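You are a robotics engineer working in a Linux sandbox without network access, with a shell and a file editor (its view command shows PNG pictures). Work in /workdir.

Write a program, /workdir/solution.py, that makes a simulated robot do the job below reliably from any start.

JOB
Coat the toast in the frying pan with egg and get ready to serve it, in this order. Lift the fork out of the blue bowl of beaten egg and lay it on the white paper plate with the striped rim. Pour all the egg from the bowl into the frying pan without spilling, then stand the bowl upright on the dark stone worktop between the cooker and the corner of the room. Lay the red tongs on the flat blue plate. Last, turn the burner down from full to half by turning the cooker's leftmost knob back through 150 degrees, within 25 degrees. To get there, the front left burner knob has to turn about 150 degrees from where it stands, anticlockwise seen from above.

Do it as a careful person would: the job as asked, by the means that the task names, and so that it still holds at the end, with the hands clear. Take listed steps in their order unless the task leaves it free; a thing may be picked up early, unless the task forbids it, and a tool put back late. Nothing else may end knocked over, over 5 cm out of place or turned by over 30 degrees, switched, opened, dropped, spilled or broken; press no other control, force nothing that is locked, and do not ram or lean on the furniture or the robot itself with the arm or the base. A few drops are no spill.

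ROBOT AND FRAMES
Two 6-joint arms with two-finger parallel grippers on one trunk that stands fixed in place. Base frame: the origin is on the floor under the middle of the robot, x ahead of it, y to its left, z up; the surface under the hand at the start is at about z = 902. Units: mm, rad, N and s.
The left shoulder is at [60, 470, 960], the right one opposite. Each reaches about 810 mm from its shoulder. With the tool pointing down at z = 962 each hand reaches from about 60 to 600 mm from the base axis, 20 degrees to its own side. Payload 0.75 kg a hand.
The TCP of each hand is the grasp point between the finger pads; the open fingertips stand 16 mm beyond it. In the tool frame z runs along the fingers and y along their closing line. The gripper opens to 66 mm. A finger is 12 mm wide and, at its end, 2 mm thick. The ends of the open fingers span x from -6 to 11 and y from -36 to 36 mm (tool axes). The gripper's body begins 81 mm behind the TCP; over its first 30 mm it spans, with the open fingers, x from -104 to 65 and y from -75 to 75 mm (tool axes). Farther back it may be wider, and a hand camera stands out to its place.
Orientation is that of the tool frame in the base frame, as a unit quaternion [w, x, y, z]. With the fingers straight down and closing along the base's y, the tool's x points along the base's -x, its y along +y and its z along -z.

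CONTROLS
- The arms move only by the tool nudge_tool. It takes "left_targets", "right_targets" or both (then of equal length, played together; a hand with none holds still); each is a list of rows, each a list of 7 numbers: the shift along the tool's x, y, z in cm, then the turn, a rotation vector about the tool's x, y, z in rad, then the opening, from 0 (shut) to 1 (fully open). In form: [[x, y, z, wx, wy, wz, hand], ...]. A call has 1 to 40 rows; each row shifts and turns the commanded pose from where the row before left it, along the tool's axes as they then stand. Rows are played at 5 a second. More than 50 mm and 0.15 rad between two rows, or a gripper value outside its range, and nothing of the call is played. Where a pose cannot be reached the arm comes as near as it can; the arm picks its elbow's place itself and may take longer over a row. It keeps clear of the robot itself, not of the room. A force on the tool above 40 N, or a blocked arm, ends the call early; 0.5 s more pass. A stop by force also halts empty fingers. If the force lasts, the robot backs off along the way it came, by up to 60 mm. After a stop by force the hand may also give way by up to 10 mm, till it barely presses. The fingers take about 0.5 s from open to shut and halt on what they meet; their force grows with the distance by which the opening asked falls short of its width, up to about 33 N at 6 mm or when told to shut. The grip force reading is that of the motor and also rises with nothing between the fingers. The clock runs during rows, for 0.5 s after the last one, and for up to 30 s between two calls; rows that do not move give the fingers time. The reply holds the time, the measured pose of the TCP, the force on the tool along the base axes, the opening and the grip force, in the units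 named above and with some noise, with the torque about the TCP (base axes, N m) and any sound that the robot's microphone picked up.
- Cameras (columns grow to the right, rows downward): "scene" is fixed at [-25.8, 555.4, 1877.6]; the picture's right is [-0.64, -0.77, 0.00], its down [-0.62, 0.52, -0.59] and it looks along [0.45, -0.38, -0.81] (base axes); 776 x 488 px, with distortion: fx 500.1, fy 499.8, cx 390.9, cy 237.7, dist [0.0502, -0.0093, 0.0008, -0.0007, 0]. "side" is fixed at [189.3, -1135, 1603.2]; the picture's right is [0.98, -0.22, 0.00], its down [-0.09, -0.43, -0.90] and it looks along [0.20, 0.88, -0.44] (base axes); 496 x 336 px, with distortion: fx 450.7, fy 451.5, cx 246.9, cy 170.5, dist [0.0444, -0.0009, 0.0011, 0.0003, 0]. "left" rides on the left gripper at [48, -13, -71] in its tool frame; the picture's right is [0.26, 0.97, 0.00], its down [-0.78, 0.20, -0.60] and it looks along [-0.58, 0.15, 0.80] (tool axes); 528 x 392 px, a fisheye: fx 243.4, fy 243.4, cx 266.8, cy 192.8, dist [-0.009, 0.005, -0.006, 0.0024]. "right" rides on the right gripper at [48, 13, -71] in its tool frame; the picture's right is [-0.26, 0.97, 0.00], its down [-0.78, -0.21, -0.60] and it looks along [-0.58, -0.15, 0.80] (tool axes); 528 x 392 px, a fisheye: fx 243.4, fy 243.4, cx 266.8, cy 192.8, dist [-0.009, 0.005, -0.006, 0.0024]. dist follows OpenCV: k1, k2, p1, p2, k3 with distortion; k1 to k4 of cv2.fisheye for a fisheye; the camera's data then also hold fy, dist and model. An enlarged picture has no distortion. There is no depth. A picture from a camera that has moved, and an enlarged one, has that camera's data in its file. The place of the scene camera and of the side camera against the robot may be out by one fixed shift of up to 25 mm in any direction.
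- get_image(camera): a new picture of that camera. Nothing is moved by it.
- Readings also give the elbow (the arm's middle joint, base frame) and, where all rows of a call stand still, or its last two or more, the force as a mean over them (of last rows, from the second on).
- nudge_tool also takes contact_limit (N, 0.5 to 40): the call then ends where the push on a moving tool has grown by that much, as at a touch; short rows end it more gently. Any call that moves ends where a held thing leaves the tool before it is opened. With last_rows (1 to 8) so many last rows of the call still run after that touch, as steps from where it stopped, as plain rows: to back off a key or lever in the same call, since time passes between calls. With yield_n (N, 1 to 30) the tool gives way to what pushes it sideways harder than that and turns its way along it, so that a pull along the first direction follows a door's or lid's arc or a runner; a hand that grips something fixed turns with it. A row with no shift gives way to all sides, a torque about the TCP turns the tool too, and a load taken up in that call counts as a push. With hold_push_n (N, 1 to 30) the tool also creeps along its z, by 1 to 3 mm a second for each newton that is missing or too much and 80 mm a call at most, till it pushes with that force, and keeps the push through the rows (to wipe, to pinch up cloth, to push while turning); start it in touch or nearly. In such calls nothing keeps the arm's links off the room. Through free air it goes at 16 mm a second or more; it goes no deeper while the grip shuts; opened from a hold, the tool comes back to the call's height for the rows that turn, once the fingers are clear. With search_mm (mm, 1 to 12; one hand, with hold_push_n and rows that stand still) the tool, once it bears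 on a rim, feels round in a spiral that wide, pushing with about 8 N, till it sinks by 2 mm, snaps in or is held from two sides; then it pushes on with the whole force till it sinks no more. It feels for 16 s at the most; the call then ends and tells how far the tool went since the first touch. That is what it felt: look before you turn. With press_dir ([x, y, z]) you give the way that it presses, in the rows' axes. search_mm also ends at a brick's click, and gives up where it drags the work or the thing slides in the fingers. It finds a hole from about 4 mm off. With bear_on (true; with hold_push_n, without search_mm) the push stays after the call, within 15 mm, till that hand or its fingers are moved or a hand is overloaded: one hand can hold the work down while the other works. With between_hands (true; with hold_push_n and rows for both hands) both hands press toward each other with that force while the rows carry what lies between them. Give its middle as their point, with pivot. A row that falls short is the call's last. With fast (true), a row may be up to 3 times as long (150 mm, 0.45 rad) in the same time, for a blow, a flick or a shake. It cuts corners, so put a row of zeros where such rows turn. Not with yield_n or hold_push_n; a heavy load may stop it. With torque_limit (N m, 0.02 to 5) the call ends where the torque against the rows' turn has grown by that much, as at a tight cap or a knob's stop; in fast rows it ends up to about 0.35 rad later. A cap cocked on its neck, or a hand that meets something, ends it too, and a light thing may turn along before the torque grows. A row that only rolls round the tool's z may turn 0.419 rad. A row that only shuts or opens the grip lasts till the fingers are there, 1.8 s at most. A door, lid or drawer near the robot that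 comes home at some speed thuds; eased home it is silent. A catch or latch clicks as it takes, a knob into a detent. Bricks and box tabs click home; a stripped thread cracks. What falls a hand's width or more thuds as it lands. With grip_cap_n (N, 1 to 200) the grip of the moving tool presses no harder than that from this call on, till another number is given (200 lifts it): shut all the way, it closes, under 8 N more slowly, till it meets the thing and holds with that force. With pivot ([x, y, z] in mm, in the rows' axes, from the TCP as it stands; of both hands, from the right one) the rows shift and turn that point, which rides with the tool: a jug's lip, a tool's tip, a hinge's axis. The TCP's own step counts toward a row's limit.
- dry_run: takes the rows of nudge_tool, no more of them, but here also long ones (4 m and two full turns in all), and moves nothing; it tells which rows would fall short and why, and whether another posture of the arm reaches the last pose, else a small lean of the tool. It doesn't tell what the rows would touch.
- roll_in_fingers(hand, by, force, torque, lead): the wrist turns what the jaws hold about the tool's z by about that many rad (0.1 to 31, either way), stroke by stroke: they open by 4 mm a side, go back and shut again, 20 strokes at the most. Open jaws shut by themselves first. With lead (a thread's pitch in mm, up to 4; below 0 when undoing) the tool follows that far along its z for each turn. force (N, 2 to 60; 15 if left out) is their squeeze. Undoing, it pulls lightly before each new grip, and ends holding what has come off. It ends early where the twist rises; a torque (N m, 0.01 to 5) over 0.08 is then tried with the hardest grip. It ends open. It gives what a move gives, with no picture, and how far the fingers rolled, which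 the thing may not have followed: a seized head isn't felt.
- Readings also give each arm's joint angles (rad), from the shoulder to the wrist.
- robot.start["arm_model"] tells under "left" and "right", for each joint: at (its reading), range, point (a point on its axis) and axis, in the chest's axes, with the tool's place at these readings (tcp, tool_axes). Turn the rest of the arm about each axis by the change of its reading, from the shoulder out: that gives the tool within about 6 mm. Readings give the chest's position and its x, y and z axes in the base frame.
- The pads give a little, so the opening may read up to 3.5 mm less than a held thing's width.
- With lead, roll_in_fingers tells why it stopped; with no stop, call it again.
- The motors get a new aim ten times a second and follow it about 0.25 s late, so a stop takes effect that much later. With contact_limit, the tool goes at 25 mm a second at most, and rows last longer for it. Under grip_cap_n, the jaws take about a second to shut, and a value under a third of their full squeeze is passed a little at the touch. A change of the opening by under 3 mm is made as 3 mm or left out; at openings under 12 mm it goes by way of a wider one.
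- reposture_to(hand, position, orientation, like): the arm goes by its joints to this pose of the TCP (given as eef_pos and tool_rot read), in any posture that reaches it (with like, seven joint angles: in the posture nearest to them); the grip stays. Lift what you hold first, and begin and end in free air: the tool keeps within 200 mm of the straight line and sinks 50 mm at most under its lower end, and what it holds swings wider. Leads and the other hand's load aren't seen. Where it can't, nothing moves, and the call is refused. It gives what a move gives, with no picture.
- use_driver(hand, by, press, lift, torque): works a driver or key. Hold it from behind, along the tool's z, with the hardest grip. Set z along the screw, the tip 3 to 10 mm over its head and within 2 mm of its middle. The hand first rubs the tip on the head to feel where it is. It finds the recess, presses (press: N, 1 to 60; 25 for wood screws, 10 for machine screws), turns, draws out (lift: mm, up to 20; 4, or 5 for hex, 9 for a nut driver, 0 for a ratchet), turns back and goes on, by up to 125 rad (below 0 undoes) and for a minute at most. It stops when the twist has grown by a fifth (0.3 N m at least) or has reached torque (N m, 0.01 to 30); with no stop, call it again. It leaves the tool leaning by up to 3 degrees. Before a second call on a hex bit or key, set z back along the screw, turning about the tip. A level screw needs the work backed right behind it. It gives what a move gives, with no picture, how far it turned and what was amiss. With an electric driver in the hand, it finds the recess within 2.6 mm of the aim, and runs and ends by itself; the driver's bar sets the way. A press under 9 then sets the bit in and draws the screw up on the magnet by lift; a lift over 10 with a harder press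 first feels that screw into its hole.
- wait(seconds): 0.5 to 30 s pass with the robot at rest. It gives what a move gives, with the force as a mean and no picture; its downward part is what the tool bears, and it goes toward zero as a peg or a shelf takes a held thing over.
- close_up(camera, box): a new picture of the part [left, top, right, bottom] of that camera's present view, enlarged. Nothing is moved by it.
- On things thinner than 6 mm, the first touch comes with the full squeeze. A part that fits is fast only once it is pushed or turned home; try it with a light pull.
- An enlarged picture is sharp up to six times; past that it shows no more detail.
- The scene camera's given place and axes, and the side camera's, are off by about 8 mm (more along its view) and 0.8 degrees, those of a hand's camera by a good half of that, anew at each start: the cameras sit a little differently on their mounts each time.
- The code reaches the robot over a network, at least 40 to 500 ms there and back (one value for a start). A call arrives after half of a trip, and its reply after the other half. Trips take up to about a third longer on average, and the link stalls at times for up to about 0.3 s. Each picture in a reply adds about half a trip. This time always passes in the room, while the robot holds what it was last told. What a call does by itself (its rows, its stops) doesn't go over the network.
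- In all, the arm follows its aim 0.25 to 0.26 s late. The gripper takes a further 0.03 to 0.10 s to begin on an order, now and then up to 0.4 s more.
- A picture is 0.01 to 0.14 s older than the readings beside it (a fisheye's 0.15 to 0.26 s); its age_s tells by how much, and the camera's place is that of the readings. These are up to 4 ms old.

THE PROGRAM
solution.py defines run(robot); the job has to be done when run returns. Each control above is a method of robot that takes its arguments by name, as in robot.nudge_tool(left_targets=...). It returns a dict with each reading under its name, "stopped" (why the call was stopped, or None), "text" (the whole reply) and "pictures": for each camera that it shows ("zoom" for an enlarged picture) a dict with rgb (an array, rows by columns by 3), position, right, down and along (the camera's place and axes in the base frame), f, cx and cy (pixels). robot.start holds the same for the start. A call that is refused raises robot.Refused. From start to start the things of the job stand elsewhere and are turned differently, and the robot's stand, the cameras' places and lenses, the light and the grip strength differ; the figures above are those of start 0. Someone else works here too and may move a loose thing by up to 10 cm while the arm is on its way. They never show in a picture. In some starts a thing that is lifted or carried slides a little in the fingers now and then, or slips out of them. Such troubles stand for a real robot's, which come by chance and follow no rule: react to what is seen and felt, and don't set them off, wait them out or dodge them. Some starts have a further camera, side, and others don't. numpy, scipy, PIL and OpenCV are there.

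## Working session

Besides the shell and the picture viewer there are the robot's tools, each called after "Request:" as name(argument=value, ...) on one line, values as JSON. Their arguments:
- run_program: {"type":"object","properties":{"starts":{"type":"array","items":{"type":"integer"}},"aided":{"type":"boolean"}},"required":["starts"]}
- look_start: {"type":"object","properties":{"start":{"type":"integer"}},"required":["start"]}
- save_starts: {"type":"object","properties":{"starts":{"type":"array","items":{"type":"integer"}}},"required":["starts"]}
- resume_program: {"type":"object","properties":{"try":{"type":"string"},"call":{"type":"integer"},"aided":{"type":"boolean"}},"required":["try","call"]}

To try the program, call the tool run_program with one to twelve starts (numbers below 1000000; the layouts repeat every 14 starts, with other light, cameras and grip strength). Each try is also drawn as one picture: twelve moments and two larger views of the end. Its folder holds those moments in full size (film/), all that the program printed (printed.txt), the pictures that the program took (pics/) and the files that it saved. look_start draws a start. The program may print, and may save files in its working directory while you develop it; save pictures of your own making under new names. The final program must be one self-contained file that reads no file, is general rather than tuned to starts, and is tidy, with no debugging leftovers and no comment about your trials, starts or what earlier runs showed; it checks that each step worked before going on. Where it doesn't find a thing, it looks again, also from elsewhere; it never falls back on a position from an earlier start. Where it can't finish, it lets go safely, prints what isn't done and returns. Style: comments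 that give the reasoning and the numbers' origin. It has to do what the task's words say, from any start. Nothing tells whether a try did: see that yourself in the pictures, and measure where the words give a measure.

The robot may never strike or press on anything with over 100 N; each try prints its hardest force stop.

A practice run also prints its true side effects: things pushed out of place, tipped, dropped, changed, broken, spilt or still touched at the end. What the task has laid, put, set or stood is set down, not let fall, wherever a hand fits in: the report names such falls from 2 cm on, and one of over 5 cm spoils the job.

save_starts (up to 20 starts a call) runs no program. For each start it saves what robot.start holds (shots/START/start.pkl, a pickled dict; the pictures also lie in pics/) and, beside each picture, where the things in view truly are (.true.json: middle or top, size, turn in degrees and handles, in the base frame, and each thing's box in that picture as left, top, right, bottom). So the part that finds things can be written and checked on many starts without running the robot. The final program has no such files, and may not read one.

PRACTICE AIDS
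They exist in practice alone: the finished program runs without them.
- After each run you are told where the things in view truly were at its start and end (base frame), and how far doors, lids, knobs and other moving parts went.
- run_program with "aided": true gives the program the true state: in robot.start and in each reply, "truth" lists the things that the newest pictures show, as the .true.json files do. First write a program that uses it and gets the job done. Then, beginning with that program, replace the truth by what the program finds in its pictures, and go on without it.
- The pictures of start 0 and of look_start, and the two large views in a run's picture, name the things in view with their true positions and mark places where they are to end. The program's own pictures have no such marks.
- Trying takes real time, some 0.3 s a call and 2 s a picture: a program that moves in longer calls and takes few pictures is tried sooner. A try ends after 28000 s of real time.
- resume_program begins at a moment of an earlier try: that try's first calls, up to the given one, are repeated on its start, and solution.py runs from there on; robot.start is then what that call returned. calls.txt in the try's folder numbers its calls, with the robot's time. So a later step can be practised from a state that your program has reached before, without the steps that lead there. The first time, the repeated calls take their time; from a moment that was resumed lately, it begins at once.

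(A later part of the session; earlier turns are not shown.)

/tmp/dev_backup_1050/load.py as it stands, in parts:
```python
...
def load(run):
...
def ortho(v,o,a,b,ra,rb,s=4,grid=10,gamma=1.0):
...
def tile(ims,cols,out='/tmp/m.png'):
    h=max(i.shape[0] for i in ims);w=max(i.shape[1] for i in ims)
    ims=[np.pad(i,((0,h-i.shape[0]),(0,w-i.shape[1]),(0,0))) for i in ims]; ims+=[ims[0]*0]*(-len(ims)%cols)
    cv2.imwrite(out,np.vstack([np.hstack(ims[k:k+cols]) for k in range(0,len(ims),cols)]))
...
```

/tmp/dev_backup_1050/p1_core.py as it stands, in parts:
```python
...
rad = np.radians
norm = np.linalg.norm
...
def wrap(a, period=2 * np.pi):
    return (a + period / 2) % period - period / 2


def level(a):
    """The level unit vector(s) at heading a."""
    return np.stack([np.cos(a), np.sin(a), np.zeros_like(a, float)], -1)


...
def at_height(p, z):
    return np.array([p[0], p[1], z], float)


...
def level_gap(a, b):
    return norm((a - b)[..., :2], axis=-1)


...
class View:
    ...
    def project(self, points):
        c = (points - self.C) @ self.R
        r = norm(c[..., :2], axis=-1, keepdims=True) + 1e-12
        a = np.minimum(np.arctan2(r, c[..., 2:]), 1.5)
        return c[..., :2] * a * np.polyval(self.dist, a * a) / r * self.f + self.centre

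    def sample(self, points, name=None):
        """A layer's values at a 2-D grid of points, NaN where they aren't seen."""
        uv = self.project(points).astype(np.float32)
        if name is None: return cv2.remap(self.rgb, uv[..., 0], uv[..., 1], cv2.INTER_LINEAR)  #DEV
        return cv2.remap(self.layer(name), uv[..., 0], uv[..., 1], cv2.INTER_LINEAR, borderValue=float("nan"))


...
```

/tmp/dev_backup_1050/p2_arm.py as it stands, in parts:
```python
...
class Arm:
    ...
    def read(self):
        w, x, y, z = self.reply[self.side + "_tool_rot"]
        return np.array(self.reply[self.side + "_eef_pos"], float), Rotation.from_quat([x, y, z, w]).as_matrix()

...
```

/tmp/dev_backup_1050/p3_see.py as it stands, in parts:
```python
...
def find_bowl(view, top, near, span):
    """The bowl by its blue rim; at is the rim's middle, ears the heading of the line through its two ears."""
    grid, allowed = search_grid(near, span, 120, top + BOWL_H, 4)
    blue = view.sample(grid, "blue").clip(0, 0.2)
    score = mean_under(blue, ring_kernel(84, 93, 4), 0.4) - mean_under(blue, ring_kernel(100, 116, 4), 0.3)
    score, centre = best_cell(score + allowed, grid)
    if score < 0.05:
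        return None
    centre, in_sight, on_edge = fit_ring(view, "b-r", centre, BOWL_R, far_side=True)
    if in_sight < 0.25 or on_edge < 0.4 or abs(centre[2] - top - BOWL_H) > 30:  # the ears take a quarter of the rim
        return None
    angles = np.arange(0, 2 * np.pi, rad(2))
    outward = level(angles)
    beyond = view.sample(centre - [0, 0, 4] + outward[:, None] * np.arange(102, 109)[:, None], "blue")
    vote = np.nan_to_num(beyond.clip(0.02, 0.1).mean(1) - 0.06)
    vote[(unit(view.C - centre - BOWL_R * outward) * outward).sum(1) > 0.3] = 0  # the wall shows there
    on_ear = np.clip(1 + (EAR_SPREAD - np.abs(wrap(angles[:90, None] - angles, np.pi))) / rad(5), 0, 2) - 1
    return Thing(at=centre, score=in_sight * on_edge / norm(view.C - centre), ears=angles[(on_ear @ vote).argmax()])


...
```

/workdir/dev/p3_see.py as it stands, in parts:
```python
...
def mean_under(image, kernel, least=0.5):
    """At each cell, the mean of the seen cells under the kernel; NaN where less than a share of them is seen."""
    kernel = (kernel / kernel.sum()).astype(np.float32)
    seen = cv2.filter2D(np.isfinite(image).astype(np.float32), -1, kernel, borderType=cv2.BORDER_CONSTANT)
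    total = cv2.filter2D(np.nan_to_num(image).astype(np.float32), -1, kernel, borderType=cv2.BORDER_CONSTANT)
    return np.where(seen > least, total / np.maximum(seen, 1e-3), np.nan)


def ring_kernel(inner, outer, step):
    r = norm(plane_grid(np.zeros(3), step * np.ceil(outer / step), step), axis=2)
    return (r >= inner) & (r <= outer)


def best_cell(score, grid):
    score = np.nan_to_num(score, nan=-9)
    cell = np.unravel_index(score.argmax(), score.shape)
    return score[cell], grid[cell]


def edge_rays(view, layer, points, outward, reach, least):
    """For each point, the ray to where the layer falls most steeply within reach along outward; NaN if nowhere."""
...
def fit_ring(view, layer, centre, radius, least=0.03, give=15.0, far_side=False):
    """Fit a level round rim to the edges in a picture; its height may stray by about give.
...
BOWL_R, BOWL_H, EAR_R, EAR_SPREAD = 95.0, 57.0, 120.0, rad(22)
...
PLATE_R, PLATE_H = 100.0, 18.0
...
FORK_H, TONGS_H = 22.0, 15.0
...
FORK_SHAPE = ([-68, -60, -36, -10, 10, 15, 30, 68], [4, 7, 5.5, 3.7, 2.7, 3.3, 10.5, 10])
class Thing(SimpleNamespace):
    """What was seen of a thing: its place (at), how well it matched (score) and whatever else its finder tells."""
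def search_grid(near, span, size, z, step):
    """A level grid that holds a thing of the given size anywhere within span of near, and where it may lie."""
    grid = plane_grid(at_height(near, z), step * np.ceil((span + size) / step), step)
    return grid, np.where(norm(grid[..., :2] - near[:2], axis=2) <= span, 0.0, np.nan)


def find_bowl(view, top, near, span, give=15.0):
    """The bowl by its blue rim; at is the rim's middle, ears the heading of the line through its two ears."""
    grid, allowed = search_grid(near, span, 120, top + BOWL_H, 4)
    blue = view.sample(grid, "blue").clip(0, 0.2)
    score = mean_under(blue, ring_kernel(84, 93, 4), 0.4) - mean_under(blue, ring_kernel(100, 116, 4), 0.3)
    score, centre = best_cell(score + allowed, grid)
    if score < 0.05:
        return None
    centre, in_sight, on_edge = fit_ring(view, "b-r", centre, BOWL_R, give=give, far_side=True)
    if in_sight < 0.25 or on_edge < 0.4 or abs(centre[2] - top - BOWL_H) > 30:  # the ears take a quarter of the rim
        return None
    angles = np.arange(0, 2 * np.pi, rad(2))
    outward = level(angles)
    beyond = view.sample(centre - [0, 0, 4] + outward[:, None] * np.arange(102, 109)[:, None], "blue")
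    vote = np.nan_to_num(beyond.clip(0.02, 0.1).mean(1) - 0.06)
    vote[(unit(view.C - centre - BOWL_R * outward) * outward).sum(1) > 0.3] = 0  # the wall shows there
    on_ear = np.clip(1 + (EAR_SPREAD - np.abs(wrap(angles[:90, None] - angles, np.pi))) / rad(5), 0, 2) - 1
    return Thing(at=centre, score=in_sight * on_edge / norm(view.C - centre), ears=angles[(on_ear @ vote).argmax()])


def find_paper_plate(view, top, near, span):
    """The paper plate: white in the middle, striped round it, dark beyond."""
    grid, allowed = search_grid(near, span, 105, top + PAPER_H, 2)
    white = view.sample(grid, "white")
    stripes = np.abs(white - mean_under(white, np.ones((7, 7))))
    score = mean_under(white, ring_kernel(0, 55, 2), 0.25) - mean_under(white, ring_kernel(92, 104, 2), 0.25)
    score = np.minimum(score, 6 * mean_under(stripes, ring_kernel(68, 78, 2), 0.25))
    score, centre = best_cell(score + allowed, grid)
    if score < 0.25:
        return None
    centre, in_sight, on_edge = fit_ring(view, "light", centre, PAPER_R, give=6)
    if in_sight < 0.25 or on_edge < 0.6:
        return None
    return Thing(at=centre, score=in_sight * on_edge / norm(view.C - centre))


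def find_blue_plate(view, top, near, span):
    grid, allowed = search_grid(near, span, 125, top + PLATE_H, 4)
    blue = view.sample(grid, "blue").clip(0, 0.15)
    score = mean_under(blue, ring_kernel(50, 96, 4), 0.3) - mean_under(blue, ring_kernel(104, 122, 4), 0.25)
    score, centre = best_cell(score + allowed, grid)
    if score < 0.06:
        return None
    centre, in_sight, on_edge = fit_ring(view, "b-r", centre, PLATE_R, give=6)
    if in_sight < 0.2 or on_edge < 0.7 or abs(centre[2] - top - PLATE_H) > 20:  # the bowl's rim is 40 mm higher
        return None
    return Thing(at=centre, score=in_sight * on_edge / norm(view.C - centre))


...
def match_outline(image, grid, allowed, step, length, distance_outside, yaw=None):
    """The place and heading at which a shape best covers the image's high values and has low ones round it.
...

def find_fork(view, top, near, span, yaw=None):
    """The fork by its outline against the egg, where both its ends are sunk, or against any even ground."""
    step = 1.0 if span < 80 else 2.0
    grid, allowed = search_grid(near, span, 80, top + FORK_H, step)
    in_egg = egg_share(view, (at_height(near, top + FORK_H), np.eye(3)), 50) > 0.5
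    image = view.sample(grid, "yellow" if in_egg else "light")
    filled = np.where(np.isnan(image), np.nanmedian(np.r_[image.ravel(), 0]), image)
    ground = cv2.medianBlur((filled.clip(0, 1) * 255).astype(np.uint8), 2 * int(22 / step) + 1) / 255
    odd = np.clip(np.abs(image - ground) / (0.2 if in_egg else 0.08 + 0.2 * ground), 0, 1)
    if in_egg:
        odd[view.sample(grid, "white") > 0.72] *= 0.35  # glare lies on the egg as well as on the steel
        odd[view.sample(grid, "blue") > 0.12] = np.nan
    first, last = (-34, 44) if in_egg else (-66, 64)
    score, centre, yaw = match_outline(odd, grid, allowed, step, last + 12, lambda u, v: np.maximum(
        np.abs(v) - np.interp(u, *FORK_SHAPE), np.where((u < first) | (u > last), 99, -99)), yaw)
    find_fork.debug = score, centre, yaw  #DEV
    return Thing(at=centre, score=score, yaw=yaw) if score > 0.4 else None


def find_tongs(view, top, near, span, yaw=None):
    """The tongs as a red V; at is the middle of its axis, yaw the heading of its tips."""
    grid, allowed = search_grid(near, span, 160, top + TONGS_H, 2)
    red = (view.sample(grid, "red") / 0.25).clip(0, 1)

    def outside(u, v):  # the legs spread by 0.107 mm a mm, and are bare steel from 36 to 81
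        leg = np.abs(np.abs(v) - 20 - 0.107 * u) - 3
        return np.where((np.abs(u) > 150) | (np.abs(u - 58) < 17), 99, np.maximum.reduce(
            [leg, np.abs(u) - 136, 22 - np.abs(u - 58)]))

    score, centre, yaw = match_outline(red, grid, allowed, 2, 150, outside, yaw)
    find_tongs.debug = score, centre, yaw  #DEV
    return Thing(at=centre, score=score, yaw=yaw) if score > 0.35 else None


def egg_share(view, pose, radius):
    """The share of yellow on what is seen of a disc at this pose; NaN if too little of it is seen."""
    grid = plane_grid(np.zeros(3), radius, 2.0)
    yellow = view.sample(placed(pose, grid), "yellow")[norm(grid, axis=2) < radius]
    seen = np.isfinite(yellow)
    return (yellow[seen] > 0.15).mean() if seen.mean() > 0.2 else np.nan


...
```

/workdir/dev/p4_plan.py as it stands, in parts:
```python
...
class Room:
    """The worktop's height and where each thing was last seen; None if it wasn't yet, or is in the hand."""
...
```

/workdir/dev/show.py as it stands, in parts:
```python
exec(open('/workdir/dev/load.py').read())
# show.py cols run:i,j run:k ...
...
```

```bash
cd /workdir && cat > /tmp/t2.py <<'E'
exec(open('/workdir/dev/load.py').read())
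ims=[]
def mark(v,P,im,col=(0,0,255)):
    for u in v.project(P):
        if np.isfinite(u).all(): cv2.circle(im,tuple(int(x) for x in u),1,col,-1)
V,d=load('012_start5'); v=V[33]; c=np.array([563.4,266,970.6]); im=v.rgb[...,::-1].copy(); o=level(np.arange(0,6.28,rad(2))); mark(v,c+95*o,im)
rays,seen=edge_rays(v,'b-r',c+95*o,o,14,0.03); mark(v,v.C+100*rays,im,(0,255,0)); ims.append(im)
ims.append(ortho(v,c,(0,-1,0),(-1,0,0),(-130,130),(-130,130),s=1.5,grid=95))
V,d=load('012_start7'); ims+= [V[25].rgb[...,::-1],V[26].rgb[...,::-1]]
for s,p in ((0,(516,537)),(5,(534,520)),(6,(548,594)),(7,(525,502))):
    V,d=load(f'012_start{s}'); ims.append(ortho(V[28],(*p,944),(0,-1,0),(-1,0,0),(-100,100),(-98,98),s=2,grid=100))
tile(ims,4)
E
python3 /tmp/t2.py; grep -A22 "view 24" runs/012_start7/printed.txt | cut -c1-170
```

```text
   view 24 left wall=306
  > fork Thing(at=array([562.7, 267.3, 939.5]), score=0.551726222038269, yaw=6.14355896702004)
   t=93.5 wall=316 l n=30  p=[ 561.  271. 1017.] off=[ 0.   3.5 -7. ] rot=[0.3 1.3 0.9] m=42 F=[22. -9.  4.] w=66.1 g=0.1 
   view 25 left wall=321
  > grip [-2.   0.   4.6] hover Thing(at=array([564.9, 267. , 939.5]), score=0.7238882184028625, yaw=6.178465552059926)
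   t=95.8 wall=324 l n=4  p=[558. 267. 978.] off=[-2.8 -0.8 -0.7] rot=[ 0.2 -0.1 -0.5] m=53 F=[-1.  2.  2.] w=30.0 g=0.0 
   view 26 left wall=326
  > low None
   t=98.2 wall=329 l n=5  p=[562. 264. 949.] off=[ 1.  -3.2  4.6] rot=[-0.3 -0.3 -0.2] m=57 F=[2. 0. 5.] w=30.0 g=0.1 
   t=99.3 wall=331 l n=2  p=[562. 264. 948.] off=[ 0.9 -3.2  4.2] rot=[-0.4 -0.3 -0.1] m=58 F=[-1.  1.  5.] w=30.0 g=0.1 
   t=100.4 wall=334 l n=2  p=[561. 265. 944.] off=[ 0.  -2.1 -0.3] rot=[-0.2 -0.3 -0.3] m=58 F=[ 1. -1.  6.] w=30.0 g=0.0 
   t=102.1 wall=338 l n=3  p=[560. 266. 943.] off=[-0.4 -1.4 -1.3] rot=[-0.1 -0.  -0.4] m=57 F=[-3.  0.  6.] w=6.8 g=33.0 
   t=103.6 wall=342 l n=4  p=[559. 269. 961.] off=[-2.1  1.9 -2.6] rot=[ 0.2  0.2 -0.5] m=53 F=[ 1. -1. -9.] w=6.8 g=33.5 
  > lay 0.8920283918613503 -14.999999999999998
   t=117.3 wall=364 l n=61  p=[ 523.  503. 1002.] off=[-1.  -0.6 -1.8] rot=[-0.2  0.5 -0.5] m=85 F=[15.  2.  2.] w=6.8 g=33.7 
   view 27 left wall=368
  > plate Thing(at=array([523.9, 502.4, 926.4]), score=0.002093052871572308)
   t=119.2 wall=370 l n=4  p=[522. 504. 965.] off=[ 0.1  0.6 -3.6] rot=[-0.   0.3 -0.1] m=89 F=[1. 1. 7.] w=6.8 g=32.9 
   t=120.3 wall=374 l n=2  p=[520. 503. 967.] off=[-1.7  0.4 -2.5] rot=[-0.1  0.5 -0.1] m=89 F=[13.  0. -2.] w=6.8 g=32.8 
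   t=121.5 wall=376 l n=2  p=[522. 504. 968.] off=[ 0.   1.  -0.6] rot=[-0.1  0.2  0.3] m=88 F=[ 4.  1. -7.] w=6.8 g=32.7 
   t=123.2 wall=379 l n=5  p=[524. 503. 953.] off=[2.1 0.5 4.1] rot=[ 0.4 -0.4 -0.4] m=92 F=[ 2. -0.  7.] w=6.8 g=33.2 
   t=125.3 wall=382 l n=2  p=[524. 503. 953.] off=[1.9 0.5 4. ] rot=[ 0.4 -0.3 -0.4] m=92 F=[-5. -1. -2.] w=30.0 g=0.0 
   t=127.5 wall=384 l n=7  p=[ 523.  500. 1039.] off=[ 0.6 -2.9  4.9] rot=[-0.2 -0.6 -0.1] m=78 F=[ 3. -1. -8.] w=30.0 g=0.1 
```

View /tmp/m.png

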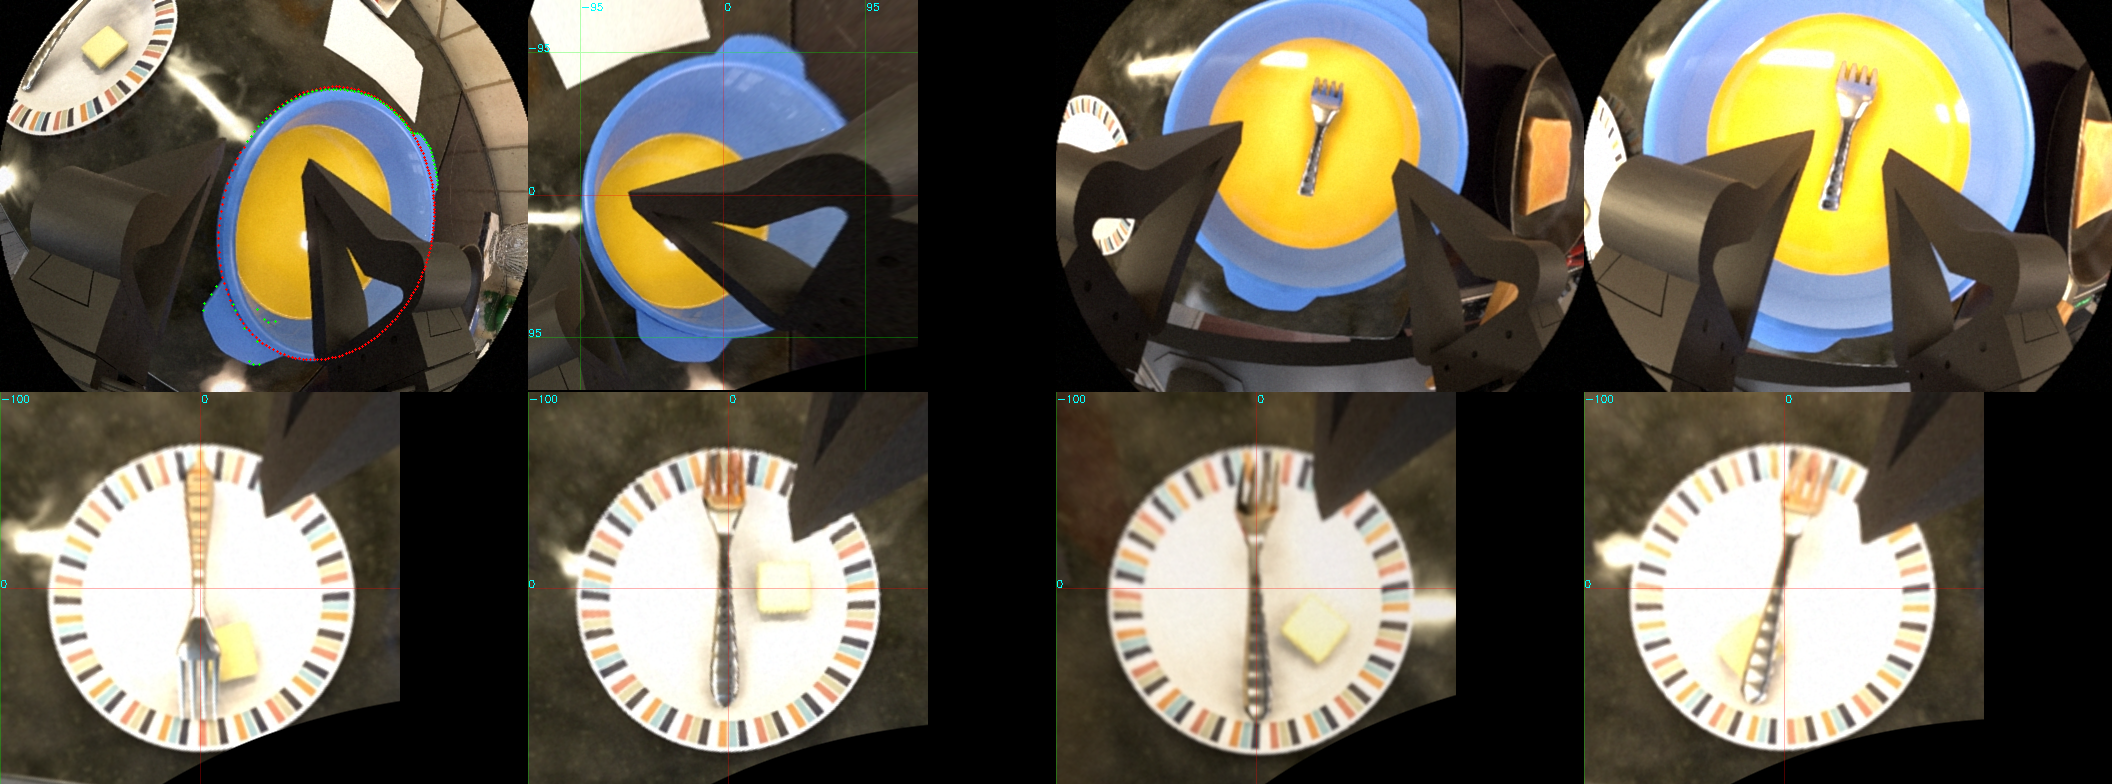

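```bash
cd /workdir && cat > /tmp/t2.py <<'E'
exec(open('/workdir/dev/load.py').read())
V,d=load('012_start7'); v=V[26]; top=917.5; near=np.array([563,267,0.])
print(egg_share(v, (at_height(near, top + FORK_H), np.eye(3)), 50))
grid,_=search_grid(near,12,80,top+FORK_H,1.)
y=v.sample(grid,'yellow'); ims=[v.sample(grid)[...,::-1], cv2.applyColorMap((np.nan_to_num(y,nan=-1)*400).clip(0,255).astype(np.uint8),2)]
def rough(view,top,near,span):
    grid, allowed = search_grid(near, span, 120, top + BOWL_H, 4)
    blue = view.sample(grid, "blue").clip(0, 0.2)
    score = mean_under(blue, ring_kernel(84, 93, 4), 0.4) - mean_under(blue, ring_kernel(100, 116, 4), 0.3)
    s,c=best_cell(score + allowed, grid); return round(float(s),2),(c-near)[:2]
for s,bowl,ids in ((0,(516,308),(25,26,32,33,36)),(5,(563,266),(25,26,32,33,36)),(6,(518,265),(25,26,32,33)),(7,(565,266),(25,26,32,33))):
    V,d=load(f'012_start{s}'); print(s,[rough(V[i],915,np.array([*bowl,0.]),60) for i in ids])
tile([cv2.resize(i,None,fx=3,fy=3) for i in ims],2)
E
python3 /tmp/t2.py
```

```text
0.8008620689655173
0 [(0.15, array([-4.,  0.])), (0.08, array([12., 12.])), (0.13, array([-4.,  0.])), (0.13, array([-4.,  0.])), (0.13, array([-4.,  0.]))]
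5 [(0.14, array([ 0., -4.])), (0.06, array([12.,  8.])), (0.14, array([-4.,  4.])), (0.14, array([-4.,  4.])), (0.14, array([-4.,  4.]))]
6 [(0.12, array([ 0., -4.])), (0.08, array([ 8., 12.])), (0.13, array([-4.,  4.])), (0.12, array([0., 4.]))]
7 [(0.15, array([-4.,  0.])), (0.1, array([-12.,  -8.])), (0.11, array([-4.,  4.])), (0.11, array([0., 4.]))]
```

View /tmp/m.png

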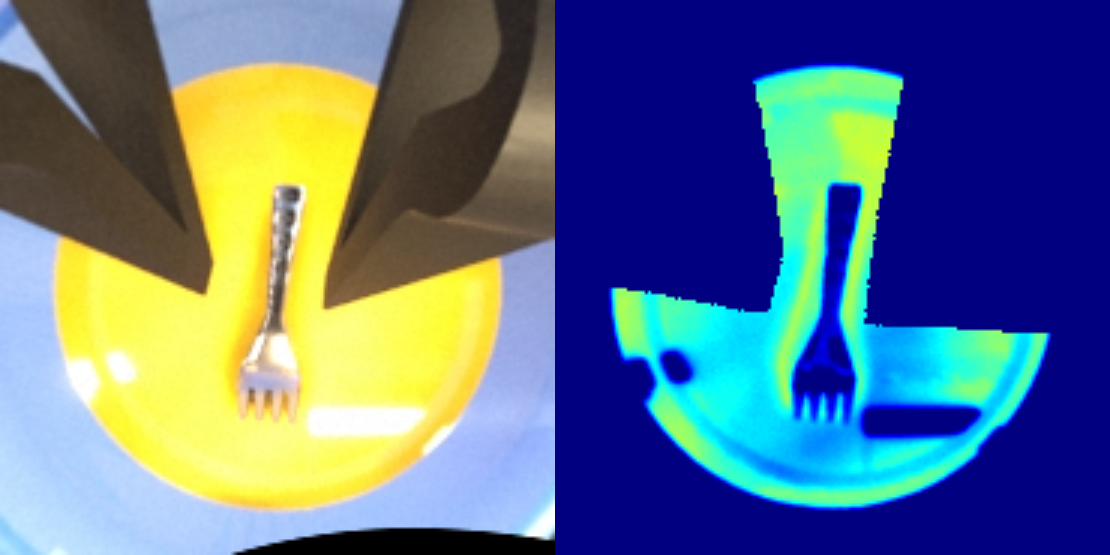

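```bash
cd /workdir && cat > dev/ed.py <<'E'
def sub(p,*pairs):
    s=open(p).read()
    for a,b in pairs:
        assert s.count(a)==1,(p,a,s.count(a)); s=s.replace(a,b)
    open(p,'w').write(s)
def block(p,a,b,new):
    s=open(p).read(); i=s.index(a); j=s.index(b,i+1); open(p,'w').write(s[:i]+new+s[j:])
P1,P2,P3,P4,P5,M=['dev/'+f for f in 'p1_core.py p2_arm.py p3_see.py p4_plan.py p5_move.py main.py'.split()]
E
python3 - <<'E'
exec(open('dev/ed.py').read())
block(P3,'def find_bowl(','    centre, in_sight, on_edge = fit_ring(view, "b-r", centre, BOWL_R','''def bowl_roughly(view, top, near, span):
    """The middle of the bowl's blue rim to some 5 mm, even from so near that the fingers hide half of it; or None."""
    grid, allowed = search_grid(near, span, 120, top + BOWL_H, 4)
    blue = view.sample(grid, "blue").clip(0, 0.2)
    score = mean_under(blue, ring_kernel(84, 93, 4), 0.4) - mean_under(blue, ring_kernel(100, 116, 4), 0.3)
    score, centre = best_cell(score + allowed, grid)
    return centre if score > 0.05 else None


def find_bowl(view, top, near, span):
    """The bowl; at is the rim's middle, ears the heading of the line through its two ears."""
    centre = bowl_roughly(view, top, near, span)
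    if centre is None:
        return None
''')
sub(P3,('BOWL_R, give=give, far_side=True','BOWL_R, far_side=True'),
('''    """The paper plate: white in the middle, striped round it, dark beyond."""''','''    """The paper plate: white in the middle, striped round it, dark beyond; butter lists the pat on it, if seen."""'''),
('''    if in_sight < 0.25 or on_edge < 0.6:
        return None
    return Thing(at=centre, score=in_sight * on_edge / norm(view.C - centre))
''','''    if in_sight < 0.25 or on_edge < 0.6:
        return None
    grid, allowed = search_grid(centre, 45, 14, centre[2], 2)
    yellow = mean_under(view.sample(grid, "yellow"), ring_kernel(0, 11, 2)) + allowed
    most, pat = best_cell(yellow, grid)
    butter = [pat - centre] if most > 0.02 + np.nanmedian(np.r_[yellow.ravel(), 0]) else []
    find_paper_plate.debug = most, np.nanmedian(yellow)  #DEV
    return Thing(at=centre, score=in_sight * on_edge / norm(view.C - centre), butter=butter)
'''),
('''    if in_sight < 0.2 or on_edge < 0.7 or abs(centre[2] - top - PLATE_H) > 20:  # the bowl's rim is 40 mm higher
        return None
    return Thing(at=centre, score=in_sight * on_edge / norm(view.C - centre))
''','''    if in_sight < 0.2 or on_edge < 0.7 or abs(centre[2] - top - PLATE_H) > 20:  # the bowl's rim is 40 mm higher
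        return None
    return Thing(at=centre, score=in_sight * on_edge / norm(view.C - centre), butter=[])
'''))
block(P3,'def find_fork(','def find_tongs','''def find_fork(view, room, near, span, yaw=None):
    """The fork by its outline against the egg, where both its ends are sunk, or against any even ground."""
    step = 1.0 if span < 80 else 2.0
    grid, allowed = search_grid(near, span, 80, near[2], step)
    if level_gap(near, room.bowl.at) < 40 and span < 80:
        first, last, yellow = -34, 44, view.sample(grid, "yellow")
        egg = np.nanpercentile(np.r_[yellow[level_gap(grid, room.bowl.at) < 55], 0], 70)
        odd = np.clip(1.6 - 2 * yellow / max(egg, 0.1), 0, 1)
        odd[view.sample(grid, "blue") > 0.12] = np.nan
        glare = view.sample(grid, "white") > 0.72
    else:
        first, last, light = -66, 64, view.sample(grid, "light")
        light[np.abs(level_gap(grid, room.paper.at) - 79) < 21] = np.nan  # the stripes, and the plate's edge
        light[view.sample(grid, "blue") > 0.12] = np.nan
        size = 2 * int(22 / step) + 1  # twice the fork's greatest width
        filled = np.nan_to_num(np.where(np.isnan(light), mean_under(light, np.ones((size, size)), 0.02), light))
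        ground = cv2.medianBlur((filled.clip(0, 1) * 255).astype(np.uint8), size) / 255
        odd = np.clip(np.abs(light - ground) / (0.08 + 0.1 * ground), 0, 1)
        glare = light > 0.85
    odd[glare] *= 0.35  # a lamp's streak has the fork's shape, but the steel is never bright all over
    score, centre, yaw = match_outline(odd, grid, allowed, step, last + 12, lambda u, v: np.maximum(
        np.abs(v) - np.interp(u, *FORK_SHAPE), np.where((u < first) | (u > last), 99, -99)), yaw)
    find_fork.debug = score, centre, yaw  #DEV
    return Thing(at=centre, score=score, yaw=yaw) if score > 0.3 else None


''')
sub(P3,('def find_tongs(view, top, near, span, yaw=None):','def find_tongs(view, room, near, span, yaw=None):'),('search_grid(near, span, 160, top + TONGS_H, 2)','search_grid(near, span, 160, near[2], 2)'))
E
cat > /tmp/t5.py <<'E'
exec(open('/workdir/dev/load.py').read())
import re
def views(run,pat):
    L=open(f'/workdir/runs/{run}/printed.txt').read().splitlines(); out=[]; k=None
    for l in L:
        m=re.match(r'   view (\d+)',l)
        if m: k=int(m[1])
        if re.search(pat,l): out.append((k,l))
    return out
def f(d): return f"{d[0]:.2f} {d[1][:2]} {np.degrees(wrap(d[2])):.0f}"
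for s,bowl,paper in ((0,(516,308),(516,537)),(2,(516,265),(460,486)),(4,(563,266),(584,514)),(5,(563,266),(534,520)),(6,(518,265),(548,594)),(7,(565,266),(525,502))):
    run=f'012_start{s}'; V,d=load(run); top=914.5+(2 if s>=6 else 0); print(run)
    room=Room(); room.bowl=Thing(at=np.array([*bowl,top+57])); room.paper=Thing(at=np.array([*paper,top+12]))
    for k,l in views(run,r'> fork|hover|> low')[:4]:
        v=V[k]
        if v.chain.mirror>0: continue
        if v.C[1]>420:
            find_fork(v,room,np.array([*paper,top+32]),60); print('  ',k,'plate',f(find_fork.debug))
        elif '> fork' in l:
            t=time.time(); th=find_fork(v,room,np.array([*bowl,top+22]),45); print('  ',k,'egg',f(find_fork.debug),round(time.time()-t,1))
        else:
            find_fork(v,room,th.at,12,th.yaw); a=f(find_fork.debug)
            b=[]
            for dd in ((0,25,0),(0,-25,0),(40,0,0)): find_fork(v,room,th.at+dd,12,th.yaw); b.append(round(find_fork.debug[0],2))
            print('  ',k,'check',a,'moved',b)
    e=[]
    for k in (8,9,10): find_fork(V[k],room,np.array([*paper,top+32]),60); e.append(round(find_fork.debug[0],2))
    g=[]
    for k in (7,8,9,10): find_fork(V[k],room,np.array([bowl[0],420,top+15]),130); g.append(round(find_fork.debug[0],2))
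    print('   empty plate',e,'bare top',g)
    print('   butter',[(lambda p: p and (p.butter and p.butter[0][:2].round(0),round(float(find_paper_plate.debug[0]),3),round(float(find_paper_plate.debug[1]),3)))(find_paper_plate(V[k],top,room.paper.at,100)) for k in (8,9,10,27)])
E
python3 /tmp/t5.py 2>&1 | sed 's/array//g'
```

```text
012_start0
   24 egg 0.91 [516. 307.] -174 1.3
   25 check 0.84 [515. 307.] -175 moved [0.16, 0.11, 0.32]
   26 check 0.88 [515. 307.] -175 moved [0.15, 0.18, 0.27]
   28 plate 0.59 [517. 537.] -179
   empty plate [0.23, 0.18, 0.22] bare top [0.53, 0.45, 0.37, 0.49]
   butter [(([-36., -26.]), 0.083, -0.0), (([-36., -14.]), 0.098, -0.0), (([-38., -24.]), 0.078, -0.0), (([-32., -20.]), 0.13, 0.023)]
012_start2
   24 egg 0.86 [514. 267.] -7 1.3
   25 check 0.83 [513. 267.] -6 moved [0.14, 0.07, 0.27]
   26 check 0.83 [512. 267.] -6 moved [0.09, 0.0, 0.3]
   27 egg 0.85 [514. 267.] -7 1.2
   empty plate [0.34, 0.25, 0.31] bare top [0.34, 0.45, 0.38, 0.41]
   butter [(([16., 18.]), 0.102, 0.027), (([18., 22.]), 0.107, 0.027), (([16., 18.]), 0.091, 0.026), (([24., 10.]), 0.126, 0.029)]
012_start4
   24 egg 0.79 [561. 268.] -7 1.3
   25 check 0.78 [562. 267.] -7 moved [0.08, 0.09, 0.28]
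   26 check 0.75 [559. 268.] -6 moved [0.09, 0.09, 0.27]
   27 egg 0.79 [560. 268.] -7 1.3
   empty plate [0.27, 0.21, 0.23] bare top [0.44, 0.41, 0.51, 0.4]
   butter [(([-38., -24.]), 0.07, -0.0), (([-42., -16.]), 0.061, -0.0), (([-38., -24.]), 0.076, 0.005), (([-30., -32.]), 0.088, -0.0)]
012_start5
   24 egg 0.78 [558. 268.] -8 1.3
   25 check 0.74 [559. 267.] -7 moved [0.12, 0.08, 0.26]
   26 check 0.69 [558. 267.] -6 moved [0.1, 0.0, 0.26]
   28 plate 0.72 [545. 522.] 0
   empty plate [0.28, 0.21, 0.27] bare top [0.46, 0.51, 0.58, 0.39]
   butter [(([ -4., -44.]), 0.044, -0.0), (([ -4., -36.]), 0.044, -0.0), (([ -4., -42.]), 0.044, -0.0), (([10., 12.]), 0.062, 0.023)]
012_start6
   24 egg 0.85 [515. 266.] -6 1.3
   25 check 0.81 [516. 265.] -5 moved [0.06, 0.1, 0.28]
   26 check 0.82 [515. 266.] -4 moved [0.1, 0.09, 0.29]
   28 plate 0.68 [553. 594.] 0
   empty plate [0.4, 0.25, 0.2] bare top [0.46, 0.38, 0.42, 0.4]
   butter [(([-24., -38.]), 0.076, 0.008), (([-26., -34.]), 0.06, 0.008), (([-18., -40.]), 0.067, 0.004), (([-20., -30.]), 0.106, 0.047)]
012_start7
   24 egg 0.82 [563. 268.] -7 1.3
   25 check 0.88 [565. 267.] -6 moved [0.12, 0.12, 0.23]
   26 check 0.71 [565. 267.] -6 moved [0.19, 0.07, 0.27]
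   28 plate 0.59 [538. 501.] -13
   empty plate [0.18, 0.16, 0.13] bare top [0.31, 0.47, 0.54, 0.45]
   butter [(([-42.,  12.]), 0.059, -0.0), (([-40.,  20.]), 0.042, -0.0), (([-42.,  10.]), 0.04, -0.0), (([ 16., -14.]), 0.042, 0.005)]
```

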